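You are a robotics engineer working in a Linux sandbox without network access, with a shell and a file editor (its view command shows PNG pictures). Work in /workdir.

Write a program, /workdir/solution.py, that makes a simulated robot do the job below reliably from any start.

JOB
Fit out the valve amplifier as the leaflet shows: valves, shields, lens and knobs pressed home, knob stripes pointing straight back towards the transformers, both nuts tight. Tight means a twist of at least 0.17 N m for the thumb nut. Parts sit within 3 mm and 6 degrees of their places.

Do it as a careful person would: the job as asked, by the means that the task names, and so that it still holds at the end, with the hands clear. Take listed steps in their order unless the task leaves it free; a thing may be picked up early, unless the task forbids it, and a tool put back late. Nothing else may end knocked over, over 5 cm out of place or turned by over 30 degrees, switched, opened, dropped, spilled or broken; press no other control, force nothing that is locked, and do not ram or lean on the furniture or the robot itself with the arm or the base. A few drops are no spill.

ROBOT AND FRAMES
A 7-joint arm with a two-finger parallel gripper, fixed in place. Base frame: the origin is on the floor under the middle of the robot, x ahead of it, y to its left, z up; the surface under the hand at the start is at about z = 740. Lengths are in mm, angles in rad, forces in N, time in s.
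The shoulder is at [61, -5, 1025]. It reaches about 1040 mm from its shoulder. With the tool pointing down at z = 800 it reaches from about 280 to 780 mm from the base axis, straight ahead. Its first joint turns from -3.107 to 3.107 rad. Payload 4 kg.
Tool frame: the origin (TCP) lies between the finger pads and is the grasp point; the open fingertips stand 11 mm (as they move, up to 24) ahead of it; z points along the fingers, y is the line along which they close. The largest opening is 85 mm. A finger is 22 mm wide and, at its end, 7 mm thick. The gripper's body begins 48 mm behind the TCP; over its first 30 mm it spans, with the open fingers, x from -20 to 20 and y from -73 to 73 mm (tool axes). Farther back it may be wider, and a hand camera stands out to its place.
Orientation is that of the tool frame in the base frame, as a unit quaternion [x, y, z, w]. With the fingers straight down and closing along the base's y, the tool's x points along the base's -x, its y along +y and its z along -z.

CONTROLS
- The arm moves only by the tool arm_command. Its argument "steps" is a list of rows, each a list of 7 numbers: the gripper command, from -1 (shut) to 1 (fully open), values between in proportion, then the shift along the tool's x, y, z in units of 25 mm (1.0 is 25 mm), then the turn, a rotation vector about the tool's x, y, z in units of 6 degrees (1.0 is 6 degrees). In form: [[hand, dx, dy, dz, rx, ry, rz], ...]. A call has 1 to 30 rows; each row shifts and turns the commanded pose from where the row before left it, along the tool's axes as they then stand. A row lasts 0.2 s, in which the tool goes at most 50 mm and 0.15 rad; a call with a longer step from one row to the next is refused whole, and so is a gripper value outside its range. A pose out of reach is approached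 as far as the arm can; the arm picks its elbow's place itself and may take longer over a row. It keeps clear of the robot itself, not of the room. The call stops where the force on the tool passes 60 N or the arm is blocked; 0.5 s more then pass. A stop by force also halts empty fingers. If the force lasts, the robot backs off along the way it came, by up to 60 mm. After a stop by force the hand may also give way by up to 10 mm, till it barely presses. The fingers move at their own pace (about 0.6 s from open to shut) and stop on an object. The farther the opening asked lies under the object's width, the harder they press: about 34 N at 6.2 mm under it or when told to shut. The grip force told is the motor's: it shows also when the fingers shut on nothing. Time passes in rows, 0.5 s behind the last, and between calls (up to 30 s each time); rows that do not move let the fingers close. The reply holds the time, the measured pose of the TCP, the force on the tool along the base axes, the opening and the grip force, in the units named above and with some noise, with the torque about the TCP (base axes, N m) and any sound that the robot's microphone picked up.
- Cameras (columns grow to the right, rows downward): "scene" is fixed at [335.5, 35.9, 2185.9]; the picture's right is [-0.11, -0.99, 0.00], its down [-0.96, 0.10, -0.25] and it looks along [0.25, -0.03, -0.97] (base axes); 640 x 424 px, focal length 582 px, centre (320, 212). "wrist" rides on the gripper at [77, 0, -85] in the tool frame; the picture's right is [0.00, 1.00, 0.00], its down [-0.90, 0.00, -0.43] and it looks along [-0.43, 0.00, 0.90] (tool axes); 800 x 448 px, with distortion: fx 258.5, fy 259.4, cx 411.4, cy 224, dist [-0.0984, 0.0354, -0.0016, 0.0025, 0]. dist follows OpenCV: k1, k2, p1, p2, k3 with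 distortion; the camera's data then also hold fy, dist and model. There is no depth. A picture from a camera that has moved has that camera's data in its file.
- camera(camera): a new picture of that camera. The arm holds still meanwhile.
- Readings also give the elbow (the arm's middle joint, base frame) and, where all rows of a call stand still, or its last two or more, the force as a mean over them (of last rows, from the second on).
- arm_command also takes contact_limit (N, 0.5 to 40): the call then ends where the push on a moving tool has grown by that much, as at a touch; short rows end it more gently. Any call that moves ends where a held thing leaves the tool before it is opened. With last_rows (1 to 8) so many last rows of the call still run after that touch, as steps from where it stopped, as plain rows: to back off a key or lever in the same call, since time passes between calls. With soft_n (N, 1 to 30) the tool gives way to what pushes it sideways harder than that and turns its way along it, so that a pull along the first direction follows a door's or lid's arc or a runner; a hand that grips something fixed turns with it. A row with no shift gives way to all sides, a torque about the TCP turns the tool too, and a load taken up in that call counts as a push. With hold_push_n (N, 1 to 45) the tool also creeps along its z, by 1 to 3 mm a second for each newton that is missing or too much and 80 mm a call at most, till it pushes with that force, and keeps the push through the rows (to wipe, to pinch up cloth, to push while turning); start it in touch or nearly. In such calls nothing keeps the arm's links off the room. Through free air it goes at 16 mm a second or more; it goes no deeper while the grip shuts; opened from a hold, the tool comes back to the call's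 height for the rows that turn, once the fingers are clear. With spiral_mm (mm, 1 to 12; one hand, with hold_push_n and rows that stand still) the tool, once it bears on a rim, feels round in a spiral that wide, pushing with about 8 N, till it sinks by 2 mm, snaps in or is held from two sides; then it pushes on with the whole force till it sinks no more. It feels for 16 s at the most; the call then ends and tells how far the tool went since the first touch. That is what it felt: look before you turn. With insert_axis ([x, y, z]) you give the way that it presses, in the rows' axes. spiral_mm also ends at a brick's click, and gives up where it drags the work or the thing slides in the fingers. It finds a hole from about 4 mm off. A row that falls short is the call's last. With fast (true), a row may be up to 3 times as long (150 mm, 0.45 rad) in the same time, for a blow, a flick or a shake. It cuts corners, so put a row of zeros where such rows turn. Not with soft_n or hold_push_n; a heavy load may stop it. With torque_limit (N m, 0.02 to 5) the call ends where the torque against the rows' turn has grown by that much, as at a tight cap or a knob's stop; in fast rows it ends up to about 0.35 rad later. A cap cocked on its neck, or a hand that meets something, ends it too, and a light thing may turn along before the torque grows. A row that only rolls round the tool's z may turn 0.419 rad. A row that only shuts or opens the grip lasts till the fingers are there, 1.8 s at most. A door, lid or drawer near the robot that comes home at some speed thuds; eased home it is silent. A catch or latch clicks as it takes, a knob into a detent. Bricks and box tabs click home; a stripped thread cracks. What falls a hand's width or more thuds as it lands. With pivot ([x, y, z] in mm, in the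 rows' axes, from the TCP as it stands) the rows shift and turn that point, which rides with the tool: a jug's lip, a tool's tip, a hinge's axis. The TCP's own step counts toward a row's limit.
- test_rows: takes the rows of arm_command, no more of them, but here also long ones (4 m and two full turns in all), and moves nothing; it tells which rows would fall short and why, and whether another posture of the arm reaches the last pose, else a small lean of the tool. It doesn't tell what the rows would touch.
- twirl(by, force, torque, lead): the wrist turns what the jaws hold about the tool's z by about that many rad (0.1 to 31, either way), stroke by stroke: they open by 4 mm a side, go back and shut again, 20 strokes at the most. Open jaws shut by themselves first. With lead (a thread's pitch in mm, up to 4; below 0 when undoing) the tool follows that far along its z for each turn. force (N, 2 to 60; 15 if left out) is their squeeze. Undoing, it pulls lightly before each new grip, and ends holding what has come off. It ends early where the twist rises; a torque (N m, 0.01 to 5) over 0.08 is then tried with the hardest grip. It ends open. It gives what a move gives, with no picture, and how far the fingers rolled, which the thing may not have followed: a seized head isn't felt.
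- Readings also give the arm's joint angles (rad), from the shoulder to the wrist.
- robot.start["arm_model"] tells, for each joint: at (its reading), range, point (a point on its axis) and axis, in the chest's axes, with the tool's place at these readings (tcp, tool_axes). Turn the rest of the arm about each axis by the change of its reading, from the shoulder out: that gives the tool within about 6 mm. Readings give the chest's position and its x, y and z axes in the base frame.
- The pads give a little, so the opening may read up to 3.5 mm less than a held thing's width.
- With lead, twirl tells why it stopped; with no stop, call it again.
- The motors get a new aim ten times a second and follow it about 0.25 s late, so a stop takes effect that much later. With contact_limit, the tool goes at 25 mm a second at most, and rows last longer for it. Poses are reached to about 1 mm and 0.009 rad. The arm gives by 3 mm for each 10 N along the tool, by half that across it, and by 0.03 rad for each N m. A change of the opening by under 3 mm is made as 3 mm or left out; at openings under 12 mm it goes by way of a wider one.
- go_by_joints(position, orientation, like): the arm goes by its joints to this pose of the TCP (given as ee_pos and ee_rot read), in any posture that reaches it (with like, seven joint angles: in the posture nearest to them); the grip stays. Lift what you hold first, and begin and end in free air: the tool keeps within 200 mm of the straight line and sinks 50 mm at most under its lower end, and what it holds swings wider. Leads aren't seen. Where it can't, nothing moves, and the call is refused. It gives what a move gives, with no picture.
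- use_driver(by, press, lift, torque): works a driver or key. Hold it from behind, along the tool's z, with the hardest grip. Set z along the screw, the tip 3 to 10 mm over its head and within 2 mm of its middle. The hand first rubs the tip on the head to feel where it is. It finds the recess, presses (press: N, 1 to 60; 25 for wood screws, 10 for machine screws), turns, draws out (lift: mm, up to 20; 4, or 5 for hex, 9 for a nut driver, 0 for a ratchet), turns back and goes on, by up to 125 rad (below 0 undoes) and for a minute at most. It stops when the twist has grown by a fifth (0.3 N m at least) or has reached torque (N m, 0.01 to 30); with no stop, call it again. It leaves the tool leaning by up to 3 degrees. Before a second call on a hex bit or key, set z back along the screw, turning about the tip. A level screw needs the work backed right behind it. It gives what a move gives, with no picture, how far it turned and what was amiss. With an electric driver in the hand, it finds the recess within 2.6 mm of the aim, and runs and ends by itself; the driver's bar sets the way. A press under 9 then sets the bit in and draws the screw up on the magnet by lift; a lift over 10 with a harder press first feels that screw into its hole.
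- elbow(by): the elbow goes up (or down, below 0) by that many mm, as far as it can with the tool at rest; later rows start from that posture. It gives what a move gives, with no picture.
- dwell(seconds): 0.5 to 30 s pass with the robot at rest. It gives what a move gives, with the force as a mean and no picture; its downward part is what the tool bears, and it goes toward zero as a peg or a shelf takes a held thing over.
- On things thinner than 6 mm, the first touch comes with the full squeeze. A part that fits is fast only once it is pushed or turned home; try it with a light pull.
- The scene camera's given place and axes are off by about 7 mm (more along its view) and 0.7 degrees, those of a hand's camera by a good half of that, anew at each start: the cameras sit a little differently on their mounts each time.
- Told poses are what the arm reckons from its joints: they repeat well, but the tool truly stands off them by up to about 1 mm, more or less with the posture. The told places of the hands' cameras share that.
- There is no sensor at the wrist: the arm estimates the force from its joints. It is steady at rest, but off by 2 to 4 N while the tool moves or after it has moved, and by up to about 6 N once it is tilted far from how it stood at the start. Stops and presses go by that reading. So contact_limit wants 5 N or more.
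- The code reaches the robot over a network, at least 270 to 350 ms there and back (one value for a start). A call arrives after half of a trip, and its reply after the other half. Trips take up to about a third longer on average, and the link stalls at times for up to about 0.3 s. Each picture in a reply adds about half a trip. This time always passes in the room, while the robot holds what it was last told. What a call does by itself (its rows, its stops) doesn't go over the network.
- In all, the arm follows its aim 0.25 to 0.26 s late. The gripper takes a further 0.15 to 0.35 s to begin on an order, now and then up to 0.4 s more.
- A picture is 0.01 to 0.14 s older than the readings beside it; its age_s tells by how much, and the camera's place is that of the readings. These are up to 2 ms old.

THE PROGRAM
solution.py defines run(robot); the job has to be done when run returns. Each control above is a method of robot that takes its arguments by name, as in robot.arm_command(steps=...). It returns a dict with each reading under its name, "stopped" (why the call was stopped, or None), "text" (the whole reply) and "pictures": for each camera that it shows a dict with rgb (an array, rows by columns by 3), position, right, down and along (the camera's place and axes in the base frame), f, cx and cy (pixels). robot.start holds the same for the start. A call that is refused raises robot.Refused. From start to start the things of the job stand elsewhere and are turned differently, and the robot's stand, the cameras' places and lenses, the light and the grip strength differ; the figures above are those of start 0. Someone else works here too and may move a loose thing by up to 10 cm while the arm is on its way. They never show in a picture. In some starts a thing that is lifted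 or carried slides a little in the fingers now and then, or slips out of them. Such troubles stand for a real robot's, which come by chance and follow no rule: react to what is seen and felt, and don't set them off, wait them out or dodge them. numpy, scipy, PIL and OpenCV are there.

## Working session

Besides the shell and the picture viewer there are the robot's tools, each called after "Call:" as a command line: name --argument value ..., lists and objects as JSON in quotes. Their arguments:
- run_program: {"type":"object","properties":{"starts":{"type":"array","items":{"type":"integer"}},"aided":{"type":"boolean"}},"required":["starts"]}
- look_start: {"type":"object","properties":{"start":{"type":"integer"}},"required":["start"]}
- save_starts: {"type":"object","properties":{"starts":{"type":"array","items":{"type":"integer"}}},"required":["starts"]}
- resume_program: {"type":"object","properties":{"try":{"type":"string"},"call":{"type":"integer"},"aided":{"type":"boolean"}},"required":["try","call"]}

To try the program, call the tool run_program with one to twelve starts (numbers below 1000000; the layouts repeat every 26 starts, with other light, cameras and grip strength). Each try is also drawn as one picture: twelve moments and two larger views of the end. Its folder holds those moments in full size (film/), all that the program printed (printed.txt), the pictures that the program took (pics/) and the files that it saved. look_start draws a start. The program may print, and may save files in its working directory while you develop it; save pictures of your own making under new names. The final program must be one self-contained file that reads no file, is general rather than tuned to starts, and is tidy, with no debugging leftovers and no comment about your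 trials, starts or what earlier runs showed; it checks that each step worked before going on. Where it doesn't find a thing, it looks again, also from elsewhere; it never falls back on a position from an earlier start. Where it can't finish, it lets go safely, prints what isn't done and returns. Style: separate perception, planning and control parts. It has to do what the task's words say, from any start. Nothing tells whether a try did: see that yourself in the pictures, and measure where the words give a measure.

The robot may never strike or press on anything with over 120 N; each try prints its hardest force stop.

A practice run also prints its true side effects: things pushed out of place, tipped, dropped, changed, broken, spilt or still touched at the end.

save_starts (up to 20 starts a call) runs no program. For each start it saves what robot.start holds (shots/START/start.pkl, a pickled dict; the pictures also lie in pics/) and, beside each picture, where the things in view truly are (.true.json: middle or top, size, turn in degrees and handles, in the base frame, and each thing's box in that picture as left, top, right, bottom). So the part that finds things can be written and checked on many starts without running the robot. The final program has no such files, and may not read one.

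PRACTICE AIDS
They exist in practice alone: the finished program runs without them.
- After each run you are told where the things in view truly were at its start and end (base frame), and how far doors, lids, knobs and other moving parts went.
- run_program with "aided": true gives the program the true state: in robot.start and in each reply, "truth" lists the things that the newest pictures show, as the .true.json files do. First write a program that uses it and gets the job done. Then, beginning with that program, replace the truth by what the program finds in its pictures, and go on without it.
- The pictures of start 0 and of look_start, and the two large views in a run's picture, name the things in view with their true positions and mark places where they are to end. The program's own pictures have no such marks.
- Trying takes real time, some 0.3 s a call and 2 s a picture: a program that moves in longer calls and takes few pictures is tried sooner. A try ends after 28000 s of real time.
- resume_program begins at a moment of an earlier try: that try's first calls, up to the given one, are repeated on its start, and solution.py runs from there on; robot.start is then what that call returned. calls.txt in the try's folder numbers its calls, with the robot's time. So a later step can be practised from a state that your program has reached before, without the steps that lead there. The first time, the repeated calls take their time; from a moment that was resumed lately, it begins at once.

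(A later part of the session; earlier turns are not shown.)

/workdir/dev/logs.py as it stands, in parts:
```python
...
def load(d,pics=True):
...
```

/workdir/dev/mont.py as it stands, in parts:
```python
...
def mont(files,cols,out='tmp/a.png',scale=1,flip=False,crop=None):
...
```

```bash
cd /workdir && cat src/b2_parts.py src/b3_room.py
```

```text
# ---- The loose parts ----

LIKELY = 0.45       # the least score at which a part on the bare table counts as seen


def appearance(kind, pose, eye, spacing=1.5):
    """What a part shows to a camera at eye: points in its own frame, their layers of COLOURS and their shares.

    The points are those of its near side, and a band of bare wood round its outline.
    """
    points, normals, areas, colours = surface(kind, spacing)
    eye = pose.inverse()(eye)
    weights = areas * np.sum(normals * unit(eye - points), axis=1) * np.where(colours == "pins", 0.5, 1)
    front = weights > 0
    screen = axes_from(eye, unit([0.3, 0.9, 0.1]))
    depth = np.linalg.norm(eye)
    flat = points @ screen
    corners = cv2.convexHull((flat[:, :2] * depth / (depth - flat[:, 2:])).astype(np.float32))[:, 0]
    corners = np.vstack([corners, corners[:1]])
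    along = np.append(0, np.cumsum(np.linalg.norm(np.diff(corners, axis=0), axis=1)))
    stops = np.arange(0, along[-1], spacing)
    outline = np.column_stack([np.interp(stops, along, corners[:, i]) for i in range(2)])
    outward = unit(np.roll(outline, -1, 0) - np.roll(outline, 1, 0))[:, ::-1] * [1, -1]
    band = np.vstack([outline + outward * gap for gap in (1.2, 2.7, 4.2)]) @ screen[:, :2].T
    layers = [COLOURS.index(colour) for colour in colours[front]] + [0] * len(band)
    shares = np.zeros((len(layers), 2))
    shares[:-len(band), 0], shares[-len(band):, 1] = weights[front] / weights[front].sum(), 1 / len(band)
    return np.vstack([points[front], band]), np.array(layers), shares


def agreement(fits, shares):
    """One score from 0 to 1 out of the colour fits of a part's body and of the band round it."""
    body, band = (fits @ shares).T
    return body * (0.2 + 0.8 * band)


class Likeness:
    """Scores poses of a part near a given one, from 0 to 1, by how well they explain some views."""

    def __init__(self, kind, pose, views):
        self.looks = []
        for view in views:
            points, layers, shares = appearance(kind, pose, view.lens.pose.p, 2.0 if kind.radius > 14 else 1.3)
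            seen = sample(view.clear, view.lens.project(pose(points))[None])[0] > 0.99
            if shares[seen].sum(axis=0).min() > 0.4:
                self.looks.append((view, points[seen], layers[seen], shares[seen] / shares[seen].sum(axis=0)))

    def __call__(self, poses):
        scores = [agreement(view.colour_at(np.stack([pose(points) for pose in poses]), layers), shares)
                  for view, points, layers, shares in self.looks]
        return np.mean(scores, axis=0) if scores else np.zeros(len(poses))


def climb(score, pose, shifts, turns, steps):
    """Improves a pose by shifts along some directions and turns about some axes (given in rad per mm)."""
    moves = [(shift, np.zeros(3)) for shift in shifts] + [(np.zeros(3), axis) for axis in turns]
    moves = np.array(moves).reshape(-1, 6)
    for step in steps:
        trials = [pose.turned(move[3:], pose.p).shifted(move[:3]) for move in np.vstack([moves, -moves]) * step]
        here, *others = score([pose] + trials)
        ahead, behind = np.reshape(others, (2, -1))
        amounts = np.clip(0.5 * (ahead - behind) / np.maximum(2 * here - ahead - behind, 1e-4), -1, 1)
        move = amounts * step @ moves
        pose = pose.turned(move[3:], pose.p).shifted(move[:3])
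    return pose


def fit_part(kind, pose, views, free=False, rough=4.0):
    """The part that fits the views best near a pose: at rest on its support, or else free in space."""
    lever = GUARD_HALF_LENGTH / 2 if kind is GUARD else max(kind.top * 0.7, 15)
    along = heading(Part(kind, pose).yaw)
    shifts, turns = [along, np.cross(Z, along)], [Z / lever] if kind.long or Part(kind, pose).lies else []
    if free:
        shifts, turns = list(pose.R.T), list(pose.R.T[:3 if kind is GUARD else 2] / lever)
    elif kind.long:
        runs = rough * np.arange(-7, 8)
        scores = Likeness(kind, pose, views)([pose.shifted(run * along) for run in runs])
        pose = pose.shifted(runs[np.argmax(scores - np.abs(runs) / 1000)] * along)
    for steps in ((rough, rough, rough * 0.6, 2), (1.5, 1.0, 1.0)):
        likeness = Likeness(kind, pose, views)
        pose = climb(likeness, pose, shifts, turns, steps)
    return Part(kind, pose, likeness([pose])[0])


def best_views(point, views, count, clear_sight):
    """The views that show a point largest and most from above."""
    def quality(view):
        ray = view.lens.pose.p - point
        return unit(ray)[2] ** 2 / np.linalg.norm(ray)

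    rim = point + 25 * np.array([[X, -X, Y, -Y]])
    usable = (view for view in sorted(views, key=quality, reverse=True)
              if sample(view.clear, view.lens.project(rim)).min() > 0.99 and clear_sight(point, view.lens.pose.p))
    return list(itertools.islice(usable, count))


def mosaic(views, points, images, screens=()):
    """The views' images blended over a grid of points, each where it is seen most from above.

    Screens are point sets whose hulls may block the sight.
    """
    total, weights = 0.0, 1e-9
    for view in views:
        pixels, clear = view.lens.project(points), view.clear.copy()
        for screen in screens:
            view.cover(clear, screen, 0)
        ray = view.lens.pose.p - points
        distance = np.linalg.norm(ray, axis=-1)
        weight = (sample(clear, pixels) > 0.99) * (ray[..., 2] / distance) ** 16 * (300 / distance) ** 2
        weight = weight.astype(np.float32)
        total += weight * np.array([sample(image, pixels) for image in images(view)])
        weights = weights + weight
    return total / weights


def propose(views, kinds, centre, half, screens, trust, floor=TABLE_Z, step=2.5):
    """Rough parts of these kinds that seem to rest in a square round a centre; trust weighs points from 0 to 1."""
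    grid = plane_grid(Pose(np.eye(3), [*centre[:2], floor + 14]), half, half, step)
    layers = mosaic(views, grid.astype(np.float32), lambda view: np.split(view.colours, len(COLOURS)), screens) / 255
    solid = (cv2.blur(layers[1:].max(axis=0), (3, 3)) > 0.45).astype(np.uint8)
    solid &= 1 - cv2.morphologyEx(solid, cv2.MORPH_OPEN, np.ones((round(90 / step),) * 2, np.uint8))
    seeds = np.flatnonzero(solid * trust(grid))
    places = grid.reshape(-1, 3)[seeds]
    for kind in kinds:
        yaws = degrees_range(172.5, 15) if kind.lying else degrees_range(88.5, 3) if kind is GUARD else [0.0]
        scores = []
        for yaw in yaws:
            pose = resting_pose(kind, 0, 0, yaw)
            points, layer, shares = appearance(kind, pose, pose.p + 1e4 * Z, 7.0 if kind is GUARD else 4.0)
            x, y = np.round(pose(points)[:, :2] / step).astype(int).T
            offsets = (layer * len(grid) + y) * len(grid) + x
            scores.append(np.concatenate([agreement(layers.take(some[:, None] + offsets, mode="clip"), shares)
                                          for some in np.array_split(seeds, 16)]))
        best, which = np.max(scores, axis=0) * trust(places), np.argmax(scores, axis=0)
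        for _ in range(len(kind.places) + 4):
            if not len(best) or best.max() < 0.35:
                break
            i = best.argmax()
            yield Part(kind, resting_pose(kind, *places[i, :2], yaws[which[i]]).shifted((floor - TABLE_Z) * Z))
            best[np.linalg.norm(places - places[i], axis=1) < (100 if kind is GUARD else 0.4 * kind.top + 10)] = 0


def end_over_end(pose):
    return pose @ Pose(turn(Y, math.pi), np.zeros(3))


def open_end_evidence(shield, views):
    """Above zero if a shield's seam and its dark mouth are at the end taken as the open one."""
    evidence, heights = 0.0, np.arange(-15, 15.1, 0.5)
    for view in views:
        eye, brightness = view.lens.pose.p, view.tones()[..., 0]
        towards = axes_from(shield.axis, eye - shield.p)
        arc = 14 * turn(Z, np.linspace(-0.8, 0.8, 15))[..., 0] @ towards.T
        light, clear = view.flatten(brightness, shield.p + arc[:, None] + np.outer(heights, shield.axis))
        if clear.all():
            line = light.mean(axis=0)
            dip = (line[:-8] + line[8:]) / 2 - line[4:-4]
            evidence += dip[np.abs(heights[4:-4] + 10) < 2].max() - dip[np.abs(heights[4:-4] - 10) < 2].max()
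            end = np.sign((eye - shield.p) @ shield.axis)
            face = shield(Z * end * SHIELD.top + 8 * turn(Z, degrees_range(170, 20))[..., 0])
            facing = unit(eye - face.mean(axis=0)) @ shield.axis * end
            darkness = -0.75 - np.median(view.flatten(brightness, face[None])[0])
            evidence -= 0.15 * end * np.clip(darkness, -0.3 * ramp(facing, 0.35, 0.55), 0.4 * ramp(facing, 0.1, 0.25))
    return evidence


def stripe_pose(knob, view, spread=174):
    """A knob's pose with its x axis along the stripe on its top, which is sought within so many degrees; or None."""
    def stripe(x, y):
        return ramp(np.abs(y), 1.5, 0.9) * ramp(x, -0.3, 0.3), (np.hypot(x, y) < 9.7) & (np.abs(y) < 5.5) & (x > -5)

    top = knob.shifted(knob.axis * KNOB.top)
    for half, yaws in ((15, degrees_range(spread, 6)), (11.5, degrees_range(6, 0.5))):
        blue, _ = view.flatten(view.rgb[..., 2], plane_grid(top, half, half, 0.25))
        score, top = slide_and_turn(blue, top, 0.25, stripe, 10, yaws)
    return Pose(top.R, knob.p) if score > 0.6 else None


def come_to_rest(part, supports):
    """A part's pose once it has sunk down where it is: flat on the table, or borne by what is under it."""
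    kind = part.kind
    pose = resting_pose(kind, *part.pose.p[:2], part.yaw, part.tipped)

    def depths(pose):
        points = Part(kind, pose).points(2.0)
        return supports.at(points) - points[:, 2]

    if np.count_nonzero(depths(pose) > 3) < 10:
        return pose
    across = np.cross(Z, heading(part.yaw))
    sloping = [pose.turned(across * angle, pose.p) for angle in degrees_range(28 * kind.long, 0.5)]
    return min((pose.shifted(depths(pose).max() * Z) for pose in sloping), key=lambda pose: pose.p[2])


def examine_guard(pose, views, first_pose):
    """Fits the guard: on its rest if it is where it first lay, else at the likeliest height and slope."""
    def fit(height, slope):
        flat = resting_pose(GUARD, *pose.p[:2], bearing(pose.R[:, 0]))
        return fit_part(GUARD, flat @ Pose(turn(Y, slope), height * Z), views)

    on_rest = fit(GUARD_REST_HEIGHT, 0)
    if not first_pose or np.linalg.norm(np.abs(first_pose.inverse()(on_rest.pose(100 * X))) - 100 * X) < 10:
        return on_rest
    return max(on_rest, fit(0, 0), fit(5, 0), fit(9, 0.07), fit(9, -0.07), key=lambda part: part.score)


def fit_resting(kind, pose, views, supports):
    """Fits a part on whatever bears it."""
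    part = fit_part(kind, pose, views)
    for _ in range(2):
        pose = come_to_rest(part, supports)
        if abs(pose.p[2] - part.pose.p[2]) > 1 or angle_between(pose.axis, part.pose.axis) > 0.03:
            part = fit_part(kind, pose, views)
    return part


def examine_lying(kind, pose, views, supports):
    """Fits a valve or a shield, and settles which way round it lies."""
    part = fit_resting(kind, pose, views, supports)
    if kind is SMALL:
        part = max(part, fit_part(kind, end_over_end(part.pose), views), key=lambda part: part.score)
    if kind is SHIELD and open_end_evidence(part.pose, views) < -0.005:
        part = fit_part(kind, end_over_end(part.pose), views, rough=1.5)
    return part


def bore_evidence(part, views):
    """How much darker a standing part's upper face is in its middle than farther out, as a logarithm.

    The lens is judged in red alone, in which its dome is as bright as the table.
    """
    rings = part.pose.p + part.kind.top * Z + np.multiply.outer([1.2, 6.5], turn(Z, degrees_range(170, 20))[..., 0])
    lights = np.log([view.flatten(view.rgb, rings)[0] + 8 for view in views])[..., :1 if part.kind is LENS else 3]
    middle, outer = lights.mean(axis=(0, 3))
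    return np.median(outer) - middle.mean()


def examine_standing(known, views, supports):
    """Fits a nut, a knob or the lens, which may have fallen on its side or on its head.

    Some views hardly tell whether it lies, or which end is its top; then what was known of it decides.
    """
    kind = known.kind

    def fit(near, tipped, yaws=(0,)):
        poses = [come_to_rest(Part(kind, resting_pose(kind, *near.pose.p[:2], known.yaw + yaw, tipped)), supports)
                 for yaw in yaws]
        return fit_resting(kind, max(poses, key=lambda pose: Likeness(kind, pose, views)([pose])[0]), views, supports)

    standing = fit(known, UPRIGHT)
    if standing.score < LIKELY / 2:
        return standing
    lying = fit(standing, ON_SIDE, degrees_range(180, 30)[1:])
    standing = max(standing, fit(lying, UPRIGHT), key=lambda part: part.score)
    on_head = fit(standing, ON_HEAD)
    if bore_evidence(on_head, views) > 0.1:
        standing = on_head
    lying.note = standing.note = (standing.score, lying.score, bore_evidence(on_head, views))
    if lying.score > standing.score + (-0.03 if known.lies else 0.01):
        return replace(lying, pose=end_over_end(lying.pose)) if lying.pose.axis @ known.pose.axis < -0.5 else lying
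    if kind is KNOB and not standing.tipped:
        nearest = min(views, key=lambda view: np.linalg.norm(view.lens.pose.p - standing.pose.p))
        standing.pose = stripe_pose(standing.pose, nearest) or standing.pose
    return standing


def overlap(a, b):
    """True if one part's core runs through the other."""
    def core(part):
        return part.pose.p + np.outer(np.linspace(-1, 1, 24) * part.kind.core, part.spine)

    apart = np.linalg.norm(core(a)[:, None] - core(b), axis=2).min()
    return apart < 0.7 * (a.kind.radius + b.kind.radius)



# ---- What else stands on the table ----


def find_rack(views, guess, span, spread):
    """The pose of the valve rack, found by its holes within a span and so many degrees of a guess; or None."""
    def rack_print(x, y):
        holes = np.any([np.hypot(x - a, y - b) < r for a, b, r in RACK_HOLES], axis=0)
        board = (np.abs(x) < RACK_SIZE[0] / 2) & (np.abs(y) < RACK_SIZE[1] / 2)
        return np.where(holes, -1, 0.25 * board), (np.abs(x) < 108) & (np.abs(y) < 63)

    def shade(view):
        light, redness, yellowness = cv2.split(view.tones())
        return [np.where((yellowness > -0.17) & (redness < 0.15), (light - yellowness).clip(-0.6, 0.2), 0)]

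    pose = guess.at_height(TABLE_Z + RACK_SIZE[2])
    for span, step, yaws in ((span, 4.0, degrees_range(spread, 4)), (10, 1.0, degrees_range(4, 0.5))):
        image = mosaic(views, plane_grid(pose, span + 124, span + 124, step), shade)[0]
        score, pose = slide_and_turn(image + 0.01 * np.sin(np.indices(image.shape).sum(axis=0) * 2.0),
                                     pose, step, rack_print, 124, yaws)
    return pose if score > 0.45 else None


def carve(views, amp, points):
    """Where on a level grid space may be filled: no view looks through it at bare wood or at the amplifier."""
    empty = np.zeros(points.shape[:2], bool)
    chassis = amp(loft_points([(z, -164, 164, -114, 114) for z in (0, -DECK_HEIGHT)], 20))
    for view in views:
        bare = view.bare.copy()
        view.cover(bare, chassis, 1)
        values, clear = view.flatten(bare, points)
        empty |= clear & (values > 0)
    return ~empty


def find_leaflet(views, amp):
    """The rough pose of the leaflet's lower edge, found as a wide thing behind the amplifier, or None."""
    def outline(x, y):
        return (y > 0) & (np.abs(x) < LEAFLET_SIZE[0] / 2), (np.abs(x) < 260) & (y > -40) & (y < 70)

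    frame = Pose(turn(Z, bearing(amp.p) - math.pi / 2), [*amp.p[:2], RISER_Z + 6]) @ Pose(np.eye(3), 180 * Y)
    filled = carve(views, amp, plane_grid(frame, 560, 560, 5.0))
    score, pose = slide_and_turn(filled, frame, 5.0, outline, 280, degrees_range(50, 1))
    return pose.shifted(-6 * Z) if score > 0.6 else None


def fit_riser(views, leaflet):
    """The pose of the riser under the leaflet, fitted to the edges of the shadow between its legs."""
    (half, drop), t = RISER_OPENING, np.linspace(0, 1, 30)[:, None]
    legs = [side * half * X - (drop + 3 + 60 * t) * Z for side in (-1, 1)]
    edges = np.vstack([(2 * t - 1) * (half - 9) * X - drop * Z, *legs])
    band = (edges + np.repeat([Z, -X, X], len(t), axis=0) * np.linspace(-4.5, 4.5, 6)[:, None, None]).reshape(-1, 3)
    lights = [np.log(cv2.GaussianBlur(view.rgb.mean(axis=2), (0, 0), 0.6) + 8) for view in views]

    def contrast(poses):
        points, total = np.array([pose(band) for pose in poses]), 0
        for view, light in zip(views, lights):
            values, clear = (layer.reshape(len(poses), 2, 3, -1) for layer in view.flatten(light, points))
            steps = np.diff(values.mean(axis=2), axis=1)[:, 0]
            total += np.sum(steps.clip(-0.4, 0.4) * clear.all(axis=(1, 2)), axis=1)
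        return total

    poses = [leaflet @ Pose(turn(Z, yaw), [x, y, 0])
             for x in range(-28, 29, 4) for y in range(-21, 22, 3) for yaw in degrees_range(4.5, 1.5)]
    return climb(contrast, poses[contrast(poses).argmax()], [X, Y], [Z / half], (2, 2, 1))


def disc(radius):
    return cv2.getStructuringElement(cv2.MORPH_ELLIPSE, (2 * round(radius) + 1,) * 2)


class HeightMap:
    """The height of the highest thing over each square millimetre round a centre."""

    HALF = 800

    def __init__(self, centre, heights=None):
        self.centre = centre
        self.heights = np.full((2 * self.HALF + 1,) * 2, TABLE_Z, np.float32) if heights is None else heights
        self.widened = {0: self.heights}

    def copy(self):
        return HeightMap(self.centre, self.heights.copy())

    def grid(self, z, step):
        return plane_grid(Pose(np.eye(3), [*self.centre[:2], z]), self.HALF, self.HALF, step)

    def cells(self, points):
        return tuple(np.clip(points[..., i] - (self.centre[i] - self.HALF - 0.5), 0, 2 * self.HALF).astype(np.int32)
                     for i in (1, 0))

    def at(self, points, margin=0):
        """The greatest height within a margin round each point."""
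        if margin not in self.widened:
            known = max(m for m in self.widened if m < margin)
            kernel = disc(margin - known) if margin < 20 else np.ones((2 * (margin - known) + 1,) * 2, np.uint8)
            self.widened[margin] = cv2.dilate(self.widened[known], kernel)
        return self.widened[margin][self.cells(points)]

    def footprint(self, points, margin=0):
        """The cells under the convex hull of some points, as a window of the map and a mask in it."""
        row, column = self.cells(points)
        top, left = max(row.min() - margin, 0), max(column.min() - margin, 0)
        window = self.heights[top:row.max() + margin + 1, left:column.max() + margin + 1]
        mask = np.zeros(window.shape, np.uint8)
        fill_hull(mask, np.column_stack([column - left, row - top]), 1)
        return window, cv2.dilate(mask, disc(margin)) > 0

    def erase(self, points, margin):
        window, mask = self.footprint(points, margin)
        window[mask] = TABLE_Z

    def add_block(self, pose, x, y, half_x, half_y, height):
        corners = pose([(x + i * half_x, y + j * half_y, height) for i in (-1, 1) for j in (-1, 1)])
        window, mask = self.footprint(corners)
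        window[mask] = np.maximum(window[mask], corners[0, 2])

    def add_part(self, part):
        points = part.points(0.7)
        np.maximum.at(self.heights, self.cells(points), points[:, 2].astype(np.float32))

    def clear_sight(self, point, eye):
        """True if nothing taller than a lying part stands between a point and a camera."""
        ray = point + np.outer(np.linspace(0, 1, 60), eye - point)
        ray = ray[ray[:, 2] > point[2] + 38]
        return bool(np.all(self.at(ray) < ray[:, 2]))


@dataclass
class Bench:
    """What is known of the things on the table."""

    amp: Pose
    leaflet: Pose
    riser: Pose
    rack: Pose = None
    guard_rest: Pose = None
    strangers: HeightMap = None                      # things that are no part of the job
    loose: list = field(default_factory=list)
    fitted: dict = field(default_factory=dict)       # by (kind, place)

    def seat(self, kind, place, yaw=0.0):
        return self.amp @ Pose(turn(Z, yaw), [*place, kind.seat])

    def missing(self):
        """The kind of each part whose whereabouts are not known."""
        known = [part.kind for part in [*self.loose, *self.fitted.values()]]
        return [kind for kind in LEAFLET_ORDER for _ in kind.places[known.count(kind):]]

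    def on_table(self, points, margin=0):
        """True for points over the stretch of table that is worked on."""
        x, y, _ = np.moveaxis(self.riser.inverse()(points), -1, 0)
        return (np.abs(x) < BENCH_HALF_WIDTH - margin) & (y > margin - BENCH_DEPTH) & (y < WALL_DEPTH - 7 - margin)

    def over_deck(self, points):
        return np.all(np.abs(self.amp.inverse()(points)[..., :2]) < [165, 115], axis=-1)

    def doubt_at(self, points):
        """By how many times a part has to show better at these points than on the bare table."""
        return np.where(self.strangers.at(points) > TABLE_Z, 1.55, 1.0) if self.strangers else 1.0

    def believes(self, part):
        """True if a part shows well enough for where it is seen; dark corners of the deck look much like a knob."""
        return part.score > LIKELY * (1.4 if part.on_deck and part.kind is KNOB else self.doubt_at(part.pose.p))

    def screens(self):
        """The riser with the leaflet, and the amplifier, each as points on its outline."""
        width, depth, height = LEAFLET_SIZE
        return [self.riser(loft_points([(-20, -RISER_HALF_WIDTH, RISER_HALF_WIDTH, -10, WALL_DEPTH),
                                        (height, -width / 2, width / 2, depth - 10, depth)], 30)),
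                self.amp(loft_points([(z, -160, 160, -110, 110) for z in (0, -20)], 30))]

    def supports(self, on_deck=False):
        """A height map of what a part may lie on: the deck, or else the table and the rack, short of its rim."""
        supports = HeightMap(self.amp.p)
        if on_deck:
            supports.add_block(self.amp, 0, 0, 200, 150, 0)
        elif self.rack:
            supports.add_block(self.rack, 0, 0, RACK_SIZE[0] / 2 - 3, RACK_SIZE[1] / 2 - 3, 0)
        return supports

    def room(self, without=()):
        """A height map of all but the given parts."""
        room = self.strangers.copy() if self.strangers else HeightMap(self.amp.p)
        room.add_block(self.amp, 0, 0, 162, 112, 0)
        for places, half_x, half_y, height in DECK_BLOCKS:
            for x, y in places:
                room.add_block(self.amp, x, y, half_x, half_y, height)
        width, depth, height = LEAFLET_SIZE
        for y in np.arange(-4, WALL_DEPTH, 4):
            room.add_block(self.leaflet, 0, y + 2, width / 2 + 3, 2, min((y + 8) / depth, 1) * height)
        room.add_block(self.riser, 0, WALL_DEPTH / 2, RISER_HALF_WIDTH, WALL_DEPTH / 2 + RISER_OVERHANG, 2)
        for x in range(-700, 701, 100):
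            room.add_block(self.riser, x, WALL_DEPTH + 30, 50, 30, 800)
        if self.rack:
            room.add_block(self.rack, 0, 0, RACK_SIZE[0] / 2, RACK_SIZE[1] / 2, 0)
        for block in GUARD_REST_BLOCKS if self.guard_rest else ():
            room.add_block(self.guard_rest.at_height(TABLE_Z), *block)
        for part in [*self.loose, *self.fitted.values()]:
            if part not in without:
                room.add_part(part)
        return room


class DeckView(View):
    """A view for parts on the amplifier's deck: what is known to stand there is hidden, and the deck counts as wood."""

    def __init__(self, view, bench):
        self.rgb, self.lens, self.tones, self.clear = view.rgb, view.lens, view.tones, view.clear.copy()
        for places, half_x, half_y, height in [*DECK_BLOCKS, (RINGS, 20, 20, 0)]:
            for x, y in places:
                block = [(z, x - half_x - 1, x + half_x + 1, y - half_y - 1, y + half_y + 1) for z in (0, height)]
                self.cover(self.clear, bench.amp(loft_points(block, 40)), 0)
        for part in bench.fitted.values():
            self.cover(self.clear, part.points(4.0), 0)

    def colours(self):
        light, redness, yellowness = cv2.split(self.tones())
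        wood, *others = colour_fits(light, redness, yellowness)
        deck = ramp(light, -0.75, -0.45) * ramp(np.abs(redness + 0.16), 0.14, 0.08)
        cheek = ramp(light, -0.1, -0.3) * ramp(np.abs(redness - 0.05), 0.18, 0.12)
        ground = np.maximum(wood, np.maximum(deck, cheek) * ramp(np.abs(yellowness + 0.18), 0.14, 0.09))
        return (np.vstack([ground] + [fit * (1 - ground) for fit in others]) * 255).astype(np.uint8)


def map_strangers(views, bench, step=5.0):
    """A height map of whatever stands on the table and is none of the known things."""
    strangers = HeightMap(bench.amp.p)
    standing = bench.on_table(strangers.grid(TABLE_Z, step))
    heights = np.full(standing.shape, TABLE_Z, np.float32)
    for z in TABLE_Z + np.arange(8, 140, 10):
        standing &= carve(views, bench.amp, strangers.grid(z, step))
        heights[standing] = z + 12
    strangers.heights[:] = cv2.resize(heights, strangers.heights.shape, interpolation=cv2.INTER_NEAREST)
    strangers.erase(bench.amp(loft_points([(0, -162, 162, -112, 112)] * 2)), 14)
    for part in bench.loose:
        strangers.erase(part.points(4.0), 20)
    solid = cv2.morphologyEx(strangers.heights, cv2.MORPH_OPEN, np.ones((13, 13), np.uint8))
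    return HeightMap(bench.amp.p, cv2.dilate(solid, disc(6)))


def leaning_in_rack(views, bench, room):
    """Rough poses of small valves that stand or lean in the rack's holes."""
    for x, y, _ in RACK_HOLES if bench.rack else ():
        hole = bench.rack([x, y, -4])
        near = best_views(hole, views, 3, room.clear_sight)
        poses = [Pose(R, hole + R[:, 2] * SMALL.top * 0.75)
                 for R in [np.eye(3)] + [turn(Z, yaw) @ turn(Y, 0.42) for yaw in degrees_range(165, 30)]]
        scores = [Likeness(SMALL, pose, near)([pose])[0] for pose in poses]
        if max(scores) > 0.35:
            yield poses[np.argmax(scores)]


def examine(part, views, bench):
    """A roughly known part as these views show it."""
    if part.kind is GUARD:
        return examine_guard(part.pose, views, bench.guard_rest)
    if part.on_deck:
        views = [DeckView(view, bench) for view in views]
    if not part.kind.lying:
        return examine_standing(part, views, bench.supports(part.on_deck))
    if abs(part.spine[2]) > 0.6:
        return fit_part(part.kind, part.pose, views, free=True, rough=2.5)
    return examine_lying(part.kind, part.pose, views, bench.supports(part.on_deck))


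def likeliest(found, wanted, bench):
    """The best of some found parts, as many of each kind as are wanted, and no two in one place."""
    wanted, chosen = list(wanted), []
    for part in sorted(filter(bench.believes, found), key=lambda part: -part.score):
        if part.kind in wanted and not any(overlap(part, other) for other in chosen + bench.loose):
            chosen.append(part)
            wanted.remove(part.kind)
    return chosen


def find_parts(views, bench, wanted, centre, half, expected=()):
    """The likeliest parts of the wanted kinds in a square round a centre, where some may be expected to lie."""
    room = bench.room()

    def near(pose):
        return best_views(pose.p, views, 4, room.clear_sight)

    def trust(points):
        return (bench.on_table(points, -25) & (room.at(points) < DECK_Z - 5)) / bench.doubt_at(points)

    proposed = propose(views, dict.fromkeys(wanted), centre, half, bench.screens(), trust)
    found = [part for part in (examine(part, near(part.pose), bench) for part in proposed) if trust(part.pose.p)]
    found += [examine(part, near(part.pose), bench) for part in expected]
    if SMALL in wanted:
        found += [fit_part(SMALL, pose, near(pose), free=True) for pose in leaning_in_rack(views, bench, room)]
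    return likeliest(found, wanted, bench)


def find_fallen(views, bench, wanted):
    """The likeliest parts of the wanted kinds among what lies on the amplifier's deck."""
    room, wanted = bench.room(), [kind for kind in wanted if kind is not GUARD]
    deck_views = [DeckView(view, bench) for view in views]
    proposed = propose(deck_views, dict.fromkeys(wanted), bench.amp.p, 230, (), bench.over_deck, DECK_Z)
    found = [examine(part, best_views(part.pose.p, views, 4, room.clear_sight), bench) for part in proposed]
    return likeliest(found, wanted, bench)
```

```bash
cd /workdir && cat src/b1_view.py src/c4_looks.py
```

```text
# ======================================================================================
# Perception
# ======================================================================================


class Lens:
    """A camera's place and optics. The correction of its mounting is a shift and a turn in its own axes."""

    def __init__(self, picture, correction):
        told = Pose(axes_from(picture["along"], np.array(picture["right"])), picture["position"])
        self.error = Pose(Rotation.from_rotvec(correction[3:]).as_matrix(), correction[:3])
        self.pose = told @ self.error
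        self.focal = np.array([picture["f"], picture.get("fy", picture["f"])])
        self.centre = np.array([picture["cx"], picture["cy"]]) - 0.5
        self.distortion = np.array(picture.get("dist", np.zeros(5)), float)

    def project(self, points):
        """Pixels of points in the base frame; those behind the camera land far outside the picture."""
        return self.project_local((np.asarray(points, float) - self.pose.p) @ self.pose.R)

    def project_local(self, local):
        depth = np.maximum(local[..., 2], 1e-3)
        x, y = np.clip(local[..., 0] / depth, -4, 4), np.clip(local[..., 1] / depth, -4, 4)
        k1, k2, p1, p2 = self.distortion[:4]
        r2 = x * x + y * y
        radial = 1 + r2 * (k1 + k2 * r2)
        bent = np.stack([x * radial + 2 * p1 * x * y + p2 * (r2 + 2 * x * x),
                         y * radial + 2 * p2 * x * y + p1 * (r2 + 2 * y * y)], -1)
        return bent * self.focal + self.centre


def sample(image, pixels, outside=0.0):
    """Image values at an array of (column, row) positions with two leading dimensions."""
    pixels = np.asarray(pixels, np.float32)
    return cv2.remap(image, pixels[..., 0], pixels[..., 1], cv2.INTER_LINEAR, borderValue=(outside,) * 3)


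def plane_grid(frame, half_x, half_y, step):
    """Points on a frame's xy plane: rows run along its y, columns along its x."""
    x, y = (np.arange(-round(half / step), round(half / step) + 1) * step for half in (half_x, half_y))
    return frame.p + x[None, :, None] * frame.R[:, 0] + y[:, None, None] * frame.R[:, 1]


def fill_hull(mask, pixels, value):
    cv2.fillConvexPoly(mask, cv2.convexHull(np.clip(pixels, -3000, 3000).round().astype(np.int32)), value)


COLOURS = ["wood", "black", "sheen", "glass", "dome", "pins", "steel", "hollow", "orange", "red", "bore", "brass"]


def ramp(value, zero, one):
    return np.clip((value - zero) / (one - zero), 0, 1)


def colour_fits(light, redness, yellowness):
    """How well tones fit each of COLOURS, from 0 to 1. Wood is at zero in all three."""
    grey = ramp(yellowness, -0.05, -0.17) * ramp(redness, 0.15, 0.05)
    dull = ramp(yellowness, 0.45, 0.3) * ramp(redness, 0.3, 0.2)
    dark = ramp(light, -0.4, -0.8) * dull
    dim = ramp(light, -0.15, -0.4) * dull
    glare = ramp(light, 0.15, 0.35) * ramp(redness, -0.05, -0.13) * ramp(yellowness, -0.22, -0.08)
    red = np.maximum(ramp(redness, 0.3, 0.7), ramp(redness, 0.1, 0.3) * ramp(yellowness, -0.15, -0.25))
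    wood = ramp(np.abs(yellowness), 0.18, 0.1) * ramp(np.abs(redness), 0.13, 0.07) * ramp(light, -0.75, -0.4)
    return [wood,
            np.maximum(dark, 0.5 * grey),
            np.maximum(dark, grey * ramp(light, 0.2, -0.4).clip(0.5)),
            np.maximum(grey * ramp(light, 0.3, -0.3).clip(0.5), 0.6 * dim) * ramp(light, -1.2, -0.85),
            ramp(light, -0.3, -0.65) * dull,
            np.maximum(grey, 0.5 * dim),
            np.maximum(grey, 0.4 * dim) * ramp(light, -0.7, -0.45),
            np.maximum(dark, 0.5 * np.maximum(grey, dim)),
            ramp(redness, 0.12, 0.3) * ramp(redness, 0.85, 0.65) * ramp(yellowness, -0.2, 0),
            red,
            np.maximum(red, ramp(light, -0.2, -0.5)),
            np.maximum(ramp(yellowness, 0.15, 0.45) * ramp(redness, 0.38, 0.24), glare)]


class View:
    """A picture of the hand camera, with the parts of it that the hand does not hide."""

    def __init__(self, picture, opening, correction):
        self.picture, self.opening = picture, opening
        self.rgb = picture["rgb"]
        self.correct(correction)

    def correct(self, correction):
        self.lens = Lens(self.picture, correction)
        to_camera = (CAMERA_ON_HAND @ self.lens.error).inverse()
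        fingers = [loft_points(piece, 20) * side for piece in finger_pieces(self.opening)
                   for side in ([1, 1, 1], [1, -1, 1])]
        hidden = np.zeros(self.rgb.shape[:2], np.uint8)
        for points in fingers + [loft_points(piece, 20) for piece in HAND_PIECES]:
            fill_hull(hidden, self.lens.project_local(to_camera(points)), 1)
        margin = 9 if np.any(correction) else 35
        self.clear = 1 - cv2.dilate(hidden, np.ones((margin, margin), np.uint8)).astype(np.float32)

    def tones(self):
        """Per pixel: brightness, red over green and green over blue, as logarithms, each against the wood nearby."""
        red, green, blue = cv2.split(np.log(cv2.GaussianBlur(self.rgb.astype(np.float32), (0, 0), 0.5) + 8))
        tones = cv2.merge([(red + 2 * green + blue) / 4, red - green, green - blue])
        coarse = tones[2::4, 2::4]
        wood = (self.clear[2::4, 2::4] > 0) & np.all((coarse > [3.8, 0.13, 0.28]) & (coarse < [6, 0.45, 0.7]), axis=2)
        typical = np.array([4.7, 0.26, 0.46])
        if wood.sum() > 200:
            wood &= coarse[..., 2] > np.percentile(coarse[wood, 2], 92) - 0.17      # the wall is greyer
            typical = np.median(coarse[wood], axis=0)
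        weight = (wood & np.all(np.abs(coarse - typical) < [1, 0.07, 0.14], axis=2)).astype(np.float32)
        nearby = ((cv2.GaussianBlur(coarse * weight[..., None], (0, 0), 10) + 0.01 * typical)
                  / (cv2.GaussianBlur(weight, (0, 0), 10) + 0.01)[..., None])
        return tones - cv2.resize(nearby.astype(np.float32), tones.shape[1::-1])

    def colours(self):
        """One layer for each of COLOURS, stacked row-wise: how well each pixel fits it, from 0 to 255."""
        return (np.vstack(colour_fits(*cv2.split(self.tones()))) * 255).astype(np.uint8)

    def bare(self):
        """Where the picture shows plain wood; a pale thing in the shade is a little darker and greyer."""
        light, _, yellowness = cv2.split(cv2.blur(self.tones(), (3, 3)))
        wood = (self.colours[:len(self.rgb)] > 128) & (np.maximum(light, yellowness) > -0.05)
        return cv2.erode(wood.astype(np.uint8), np.ones((3, 3)))

    def colour_at(self, points, layers):
        """How well the points fit the given layers of COLOURS, from 0 to 1."""
        pixels = self.lens.project(points)
        rows = len(self.rgb)
        pixels[..., 1] = np.clip(pixels[..., 1], 0, rows - 1) + rows * layers
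        return sample(self.colours, pixels) / np.float32(255)

    def cover(self, mask, points, value):
        """Paints the outline of a convex thing, given by points on it, into a mask of the picture."""
        ahead = unit(points - self.lens.pose.p) @ self.lens.pose.axis > 0.35
        if np.count_nonzero(ahead) > 2:
            fill_hull(mask, self.lens.project(points[ahead]), value)

    def flatten(self, image, points):
        """An image's values at a grid of points, and where these are in clear view."""
        pixels = self.lens.project(points)
        return sample(image.astype(np.float32), pixels), sample(self.clear, pixels) > 0.99


# ---- The amplifier and the camera's mounting ----


def deck_print(x, y):
    """The brightness of the amplifier's deck at these points, seen from above, and where it counts."""
    def within(places, radius):
        return np.min([np.hypot(x - a, y - b) for a, b in places], axis=0) < radius

    shade = np.where(np.abs(y) < 111, np.where(np.abs(x) < 148, 1.0, np.where(np.abs(x) < 162, 0.15, 0.5)), 0.5)
    shade[within(RINGS, 21) & ~within(RINGS, 16.8)] = 0.1
    shade[within(COLLARS, 12) | within(DIALS + [LAMP], 4)] = 0.5
    for a, b in TRANSFORMERS:
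        shade[(np.abs(x - a) < 39) & (np.abs(y - b) < 25)] = 0.1
    return shade, (np.abs(x) < 170) & (np.abs(y + 10) < 115)


def best_match(image, template, mask=None):
    """The best correlation, and its (x, y) offset from the image's middle in pixels."""
    scores = np.nan_to_num(cv2.matchTemplate(image, template, cv2.TM_CCOEFF_NORMED, mask=mask), posinf=0, neginf=0)
    _, score, _, (u, v) = cv2.minMaxLoc(scores)
    if not (0 < u < scores.shape[1] - 1 and 0 < v < scores.shape[0] - 1):
        return 0.0, np.zeros(2)
    peak = [at + 0.5 * (before - after) / min(before + after - 2 * score, -1e-9)
            for at, (before, _, after) in ((u, scores[v, u - 1:u + 2]), (v, scores[v - 1:v + 2, u]))]
    return score, np.array(peak) - (np.array(scores.shape[::-1]) - 1) / 2


def slide_and_turn(image, frame, step, drawing, half, yaws):
    """Matches a drawing, which gives a shade and a mask for points, to an image taken over a frame's plane.

    Gives the best correlation and the drawing's pose there.
    """
    best = 0.0, frame
    for yaw in yaws:
        x, y, _ = plane_grid(Pose(turn(Z, -yaw), np.zeros(3)), half, half, step).transpose(2, 0, 1)
        shade, mask = (layer.astype(np.float32) for layer in drawing(x, y))
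        score, offset = best_match(image.astype(np.float32), cv2.GaussianBlur(shade, (0, 0), 0.8), mask)
        if score > best[0]:
            best = score, frame @ Pose(turn(Z, yaw), np.append(offset * step, 0))
    return best


def degrees_range(half, step):
    return np.radians(np.arange(-half, half + step / 2, step))


def match_deck(view, guess, span, step, yaws):
    """Looks for the deck's print round a guess; gives the best score and pose."""
    grid = plane_grid(guess, span + 200, span + 200, step)
    blue, clear = view.flatten(np.sqrt(view.rgb[..., 2], dtype=np.float32), grid)
    if clear.sum() * step ** 2 < 4e4:
        return 0.0, guess
    return slide_and_turn(np.where(clear, blue, np.median(blue[clear])), guess, step, deck_print, 200, yaws)


def find_amplifier(view):
    """How well the amplifier's deck shows in a picture, up to 1, and its rough pose."""
    ahead = Pose(np.eye(3), np.append(view.lens.pose.p[:2] * 1.3, DECK_Z))
    _, rough = match_deck(view, ahead, 600, 5.0, degrees_range(177, 6))
    return match_deck(view, rough, 20, 2.0, degrees_range(6, 1))


def mark_template(dial, step):
    """A printed dial or socket ring as a template and its mask."""
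    x, y, _ = plane_grid(Pose(np.eye(3), np.zeros(3)), 24, 24, step).transpose(2, 0, 1)
    r = np.hypot(x, y)
    ink, mask = (r > 16.8) & (r < 21), (r > 12.5) & (r < 24)
    if dial:
        ink = np.any([np.hypot(x - 14.5 * math.sin(a), y - 14.5 * math.cos(a)) < (0.8 if a else 1.5)
                      for a in degrees_range(120, 30)], axis=0)
        mask = (r > 11.8) & (r < 18) & (y > -13)
    return cv2.GaussianBlur(1 - ink.astype(np.float32), (0, 0), 0.5 / step), mask.astype(np.float32)


def find_marks(view, amp, span):
    """The dials and rings seen near their expected places, as (point on the deck, pixel) pairs.

    A wide search allows for a wrong scale, and takes only the rings.
    """
    step, found = 0.4, []
    searches = [(RINGS, False, 2, 0.4)] if span > 8 else [(DIALS, True, 1, 0.5), (RINGS, False, 2, 0.75)]
    for places, dial, channel, least in searches:
        template, mask = mark_template(dial, step)
        for x, y in places:
            frame = amp @ Pose(np.eye(3), [x, y, 0])
            patch, clear = view.flatten(view.rgb[..., channel], plane_grid(frame, 24 + span, 24 + span, step))
            if clear.mean() > 0.9:
                score, offset = best_match(patch, template, mask)
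                if score > least:
                    found.append((np.array([x, y, 0.0]), view.lens.project(frame(np.append(offset * step, 0)))))
    return found


def adjust(views, sightings, amp, correction):
    """Fits the amplifier's pose and the camera's correction to the marks seen in each view.

    The arm's told poses are slightly off in each posture, so each view may also shift a little.
    """
    seen = [(view, *map(np.array, zip(*marks))) for view, marks in zip(views, sightings) if marks]
    spread = np.array([6, 6, 12, 0.015, 0.015, 0.015])

    def unpack(v):
        return amp.turned(Z * v[3], amp.p).shifted(v[:3]), v[4:10] * spread

    def residuals(v):
        pose, mounting = unpack(v)
        errors = [(Lens(view.picture, mounting).project(pose(points) + shift) - pixels).ravel() / 0.3
                  for (view, points, pixels), shift in zip(seen, v[10:].reshape(-1, 3))]
        return np.concatenate(errors + [v[4:10], v[10:] / 0.4, [(pose.p[2] - DECK_Z) / 0.7]])

    start = np.concatenate([np.zeros(4), correction / spread, np.zeros(3 * len(seen))])
    return unpack(least_squares(residuals, start, loss="soft_l1", f_scale=2, x_scale="jac").x)


def calibrate(views, amp):
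    """The amplifier's exact pose and the camera's correction, or None if too few marks are seen."""
    correction = np.zeros(6)
    guesses = [match_deck(view, amp, 20, 2.0, degrees_range(3, 1))[1] for view in views]
    for span in (16.0, 5.0, 2.5, 2.0):
        sightings = [find_marks(view, guess, span) for view, guess in zip(views, guesses)]
        if sum(len(marks) >= 2 for marks in sightings) < 4:
            return None
        amp, correction = adjust(views, sightings, amp, correction)
        guesses = [amp] * len(views)
        for view in views:
            view.correct(correction)
    return amp, correction



# ---- Where to look from ----


def camera_pose(eye, look, up):
    """The tool's pose that has the hand camera at eye; up is where the top of its picture points."""
    return Pose(axes_from(look, np.cross(look, up)), eye) @ CAMERA_ON_HAND.inverse()


def look_outward(angle, radius, height, tilt):
    outward = heading(angle)
    return camera_pose(outward * radius + height * Z, outward * tilt - Z, outward)


def overview_poses():
    """Poses from which to look for the amplifier, the likeliest first."""
    return [look_outward(math.radians(angle), 520, 1200, tilt)
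            for tilt in (0.09, 0.3) for angle in (-15, 25, -55, 65, -95, 105)]


def overview_of(point):
    """A pose that shows a spot from high up, clear of the fingers."""
    outward = heading(bearing(point))
    eye = outward * np.clip(np.linalg.norm(point[:2]) - 60, 450, 600) + 1200 * Z
    return camera_pose(eye, point - 110 * outward - eye, outward)


def calibration_poses(amp, spin):
    """Poses that show the deck from all round."""
    outward = heading(bearing(amp.p))
    for roll, tilt in ((-100, 25), (-50, 10), (50, 10), (120, 20)):
        up, look = turn(Z, math.radians(roll) + spin) @ outward, unit(outward * math.tan(math.radians(tilt)) - Z)
        pose = camera_pose(amp.p - outward * 20 - up * 50 - look * 265, look, up)
        yield pose.shifted(max(950 - pose.p[2], 0) * Z)


def survey_poses(amp, spin):
    """Poses that show the whole table round the amplifier."""
    rings = ((430, -0.05, (-36, 0, 36)), (570, 0, (45, 15, -15, -45)),
             (min(720, np.linalg.norm(amp.p[:2]) + 130), 0.2, (-42, -21, 0, 21, 42)))
    near_edge = [heading(bearing(amp.p) + spin + angle) for angle in (0.4, -0.4)]
    return ([camera_pose(380 * outward + 1080 * Z, -Z, np.cross(Z, outward)) for outward in near_edge]
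            + [look_outward(bearing(amp.p) + math.radians(angle) + spin, radius, 1080, tilt)
               for radius, tilt, angles in rings for angle in angles])


def poses_over(point):
    """Poses that show a spot on the table from above, from three sides; the fingers hide another patch in each."""
    outward = heading(bearing(point))
    for side, back, short in ((0, 0, 100), (-0.17, 60, 0), (0.17, 60, 50)):
        eye = heading(bearing(point) + side) * np.clip(np.linalg.norm(point[:2]) - back, 430, 760) + 1080 * Z
        yield camera_pose(eye, point - short * outward - eye, outward)


def deck_poses(amp):
    """Poses that look straight down between the things on the amplifier's deck."""
    return [camera_pose(amp([x, y, 290]), -Z, heading(bearing(amp.p))) for y in (-60, 40) for x in (-130, 0, 130)]


def stand_off(hold, height):
    """The way from the travelling height down to where the tool is this far over a hold, and the rest of it."""
    way = [hold.tool, *hold.way]
    i = next(i for i, pose in enumerate(way) if pose.p[2] > hold.tool.p[2] + height)
    stop = between(way[i - 1], way[i], (hold.tool.p[2] + height - way[i - 1].p[2]) / (way[i].p[2] - way[i - 1].p[2]))
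    return way[:i - 1:-1] + [stop]


def probing_lines(tool, kind):
    """A pose of the tool over a part's place, and then others ever farther round it.

    The pads centre a part between them, so the poses spread less that way.
    """
    across = unit(tool.R[:, 1] * [1, 1, 0])
    spots = [(i + j % 2 / 2, 0.8 * j) for i in range(-4, 5) for j in range(-2, 3)]
    spots.sort(key=lambda spot: math.hypot(spot[0], 1.3 * spot[1]))
    return [tool.shifted(kind.play * (x * np.cross(Z, across) + y * across)) for x, y in spots[:kind.tries]]
```

```bash
cd /workdir && cat > tmp/g1.py <<'E'
import sys,json,os; sys.path.insert(0,'/workdir')
from dev.data import *
def pics(d):
    out=[]
    for f in sorted(x for x in os.listdir(d+'/pics') if x.endswith('wrist.png')):
        j=json.load(open(d+'/pics/'+f[:-3]+'json')); out.append((f,j))
    return out
if __name__=='__main__':
    P=pics('runs/042_start1004'); print(P[1][1]); 
    for f,j in P[45:100]: print(f,np.round(j['position']),np.round(j['along'],2))
E
python tmp/g1.py
```

```text
{'position': [503.1, -134.7, 1199.2], 'right': [-0.2564, -0.9665, 0.0005], 'down': [-0.9629, 0.2553, -0.0881], 'along': [0.085, -0.0231, -0.9961], 'f': 258.5, 'cx': 411.4, 'cy': 224.0, 'fy': 259.4, 'dist': [-0.0984, 0.0354, -0.0016, 0.0025, 0], 'model': 'radial', 'age_s': 0.034}
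409_wrist.png [ 123. -412. 1079.] [-0.02  0.05 -1.  ]
411_wrist.png [ 342. -261. 1079.] [-0.04  0.03 -1.  ]
414_wrist.png [ 430.  -11. 1079.] [-0.05 -0.   -1.  ]
416_wrist.png [ 566.   74. 1079.] [-0. -0. -1.]
418_wrist.png [ 526. -218. 1080.] [ 0. -0. -1.]
420_wrist.png [ 347. -452. 1079.] [-0.  0. -1.]
422_wrist.png [  75. -566. 1079.] [-0.  0. -1.]
424_wrist.png [ 131. -708. 1080.] [ 0.04 -0.19 -0.98]
426_wrist.png [ 377. -613. 1079.] [ 0.1  -0.17 -0.98]
428_wrist.png [ 571. -438. 1079.] [ 0.16 -0.12 -0.98]
430_wrist.png [ 690. -205. 1079.] [ 0.19 -0.06 -0.98]
432_wrist.png [ 718.   57. 1079.] [ 0.2   0.01 -0.98]
435_wrist.png [ 439.  138. 1111.] [ 0.01  0.07 -1.  ]
437_wrist.png [441. 139. 945.] [ 0.02  0.08 -1.  ]
472_wrist.png [ 688.    2. 1106.] [ 0.13  0.02 -0.99]
474_wrist.png [717.   9. 943.] [ 0.13  0.02 -0.99]
517_wrist.png [ 717. -649. 1109.] [ 0.49 -0.28 -0.82]
520_wrist.png [ 724. -657.  943.] [ 0.49 -0.28 -0.82]
525_wrist.png [ 538. -535. 1079.] [ 0.25 -0.25 -0.94]
527_wrist.png [ 441. -620. 1079.] [ 0.61 -0.17 -0.78]
531_wrist.png [ 622. -438. 1079.] [ 0.09 -0.56 -0.82]
534_wrist.png [ 717. -650. 1108.] [ 0.49 -0.28 -0.82]
537_wrist.png [ 725. -656.  942.] [ 0.49 -0.29 -0.82]
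542_wrist.png [ 539. -537. 1080.] [ 0.24 -0.24 -0.94]
544_wrist.png [ 441. -620. 1080.] [ 0.6  -0.17 -0.78]
548_wrist.png [ 622. -438. 1080.] [ 0.09 -0.56 -0.83]
551_wrist.png [ 709. -645. 1109.] [ 0.51 -0.25 -0.82]
553_wrist.png [ 722. -660.  943.] [ 0.51 -0.25 -0.82]
557_wrist.png [ 539. -536. 1080.] [ 0.25 -0.25 -0.94]
559_wrist.png [ 440. -620. 1079.] [ 0.61 -0.17 -0.77]
562_wrist.png [ 622. -438. 1079.] [ 0.09 -0.56 -0.83]
566_wrist.png [ 717. -649. 1109.] [ 0.49 -0.28 -0.83]
569_wrist.png [ 724. -658.  942.] [ 0.49 -0.28 -0.82]
574_wrist.png [ 539. -537. 1079.] [ 0.25 -0.25 -0.94]
576_wrist.png [ 441. -620. 1080.] [ 0.61 -0.17 -0.78]
579_wrist.png [ 622. -438. 1079.] [ 0.1  -0.56 -0.82]
582_wrist.png [ 718. -650. 1108.] [ 0.49 -0.29 -0.83]
586_wrist.png [ 724. -656.  942.] [ 0.49 -0.29 -0.82]
591_wrist.png [ 538. -536. 1079.] [ 0.25 -0.25 -0.94]
593_wrist.png [ 440. -620. 1079.] [ 0.61 -0.17 -0.77]
596_wrist.png [ 622. -438. 1079.] [ 0.09 -0.56 -0.82]
599_wrist.png [ 717. -650. 1108.] [ 0.49 -0.29 -0.83]
602_wrist.png [ 724. -658.  943.] [ 0.49 -0.28 -0.82]
608_wrist.png [ 539. -536. 1079.] [ 0.25 -0.25 -0.94]
610_wrist.png [ 441. -620. 1079.] [ 0.61 -0.17 -0.78]
613_wrist.png [ 622. -438. 1079.] [ 0.09 -0.56 -0.83]
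616_wrist.png [ 380.    3. 1079.] [-0. -0. -1.]
618_wrist.png [ 267. -272. 1079.] [ 0.  0. -1.]
620_wrist.png [ 225. -367. 1079.] [-0.03  0.05 -1.  ]
622_wrist.png [ 398. -166. 1079.] [-0.05  0.02 -1.  ]
624_wrist.png [ 419.   99. 1079.] [-0.05 -0.01 -1.  ]
626_wrist.png [ 527.  218. 1079.] [ 0. -0. -1.]
628_wrist.png [ 565.  -75. 1079.] [ 0. -0. -1.]
631_wrist.png [ 452. -349. 1078.] [ 0.  0. -1.]
633_wrist.png [ 217. -528. 1079.] [-0.  0. -1.]
```

```bash
cd /workdir && python - <<'E'
import sys; sys.path.insert(0,'.')
from dev.mont import mont
mont(['runs/042_start1004/pics/%d_wrist.png'%n for n in (517,520,525,527)],2)
E
```

```text
(no output)
```

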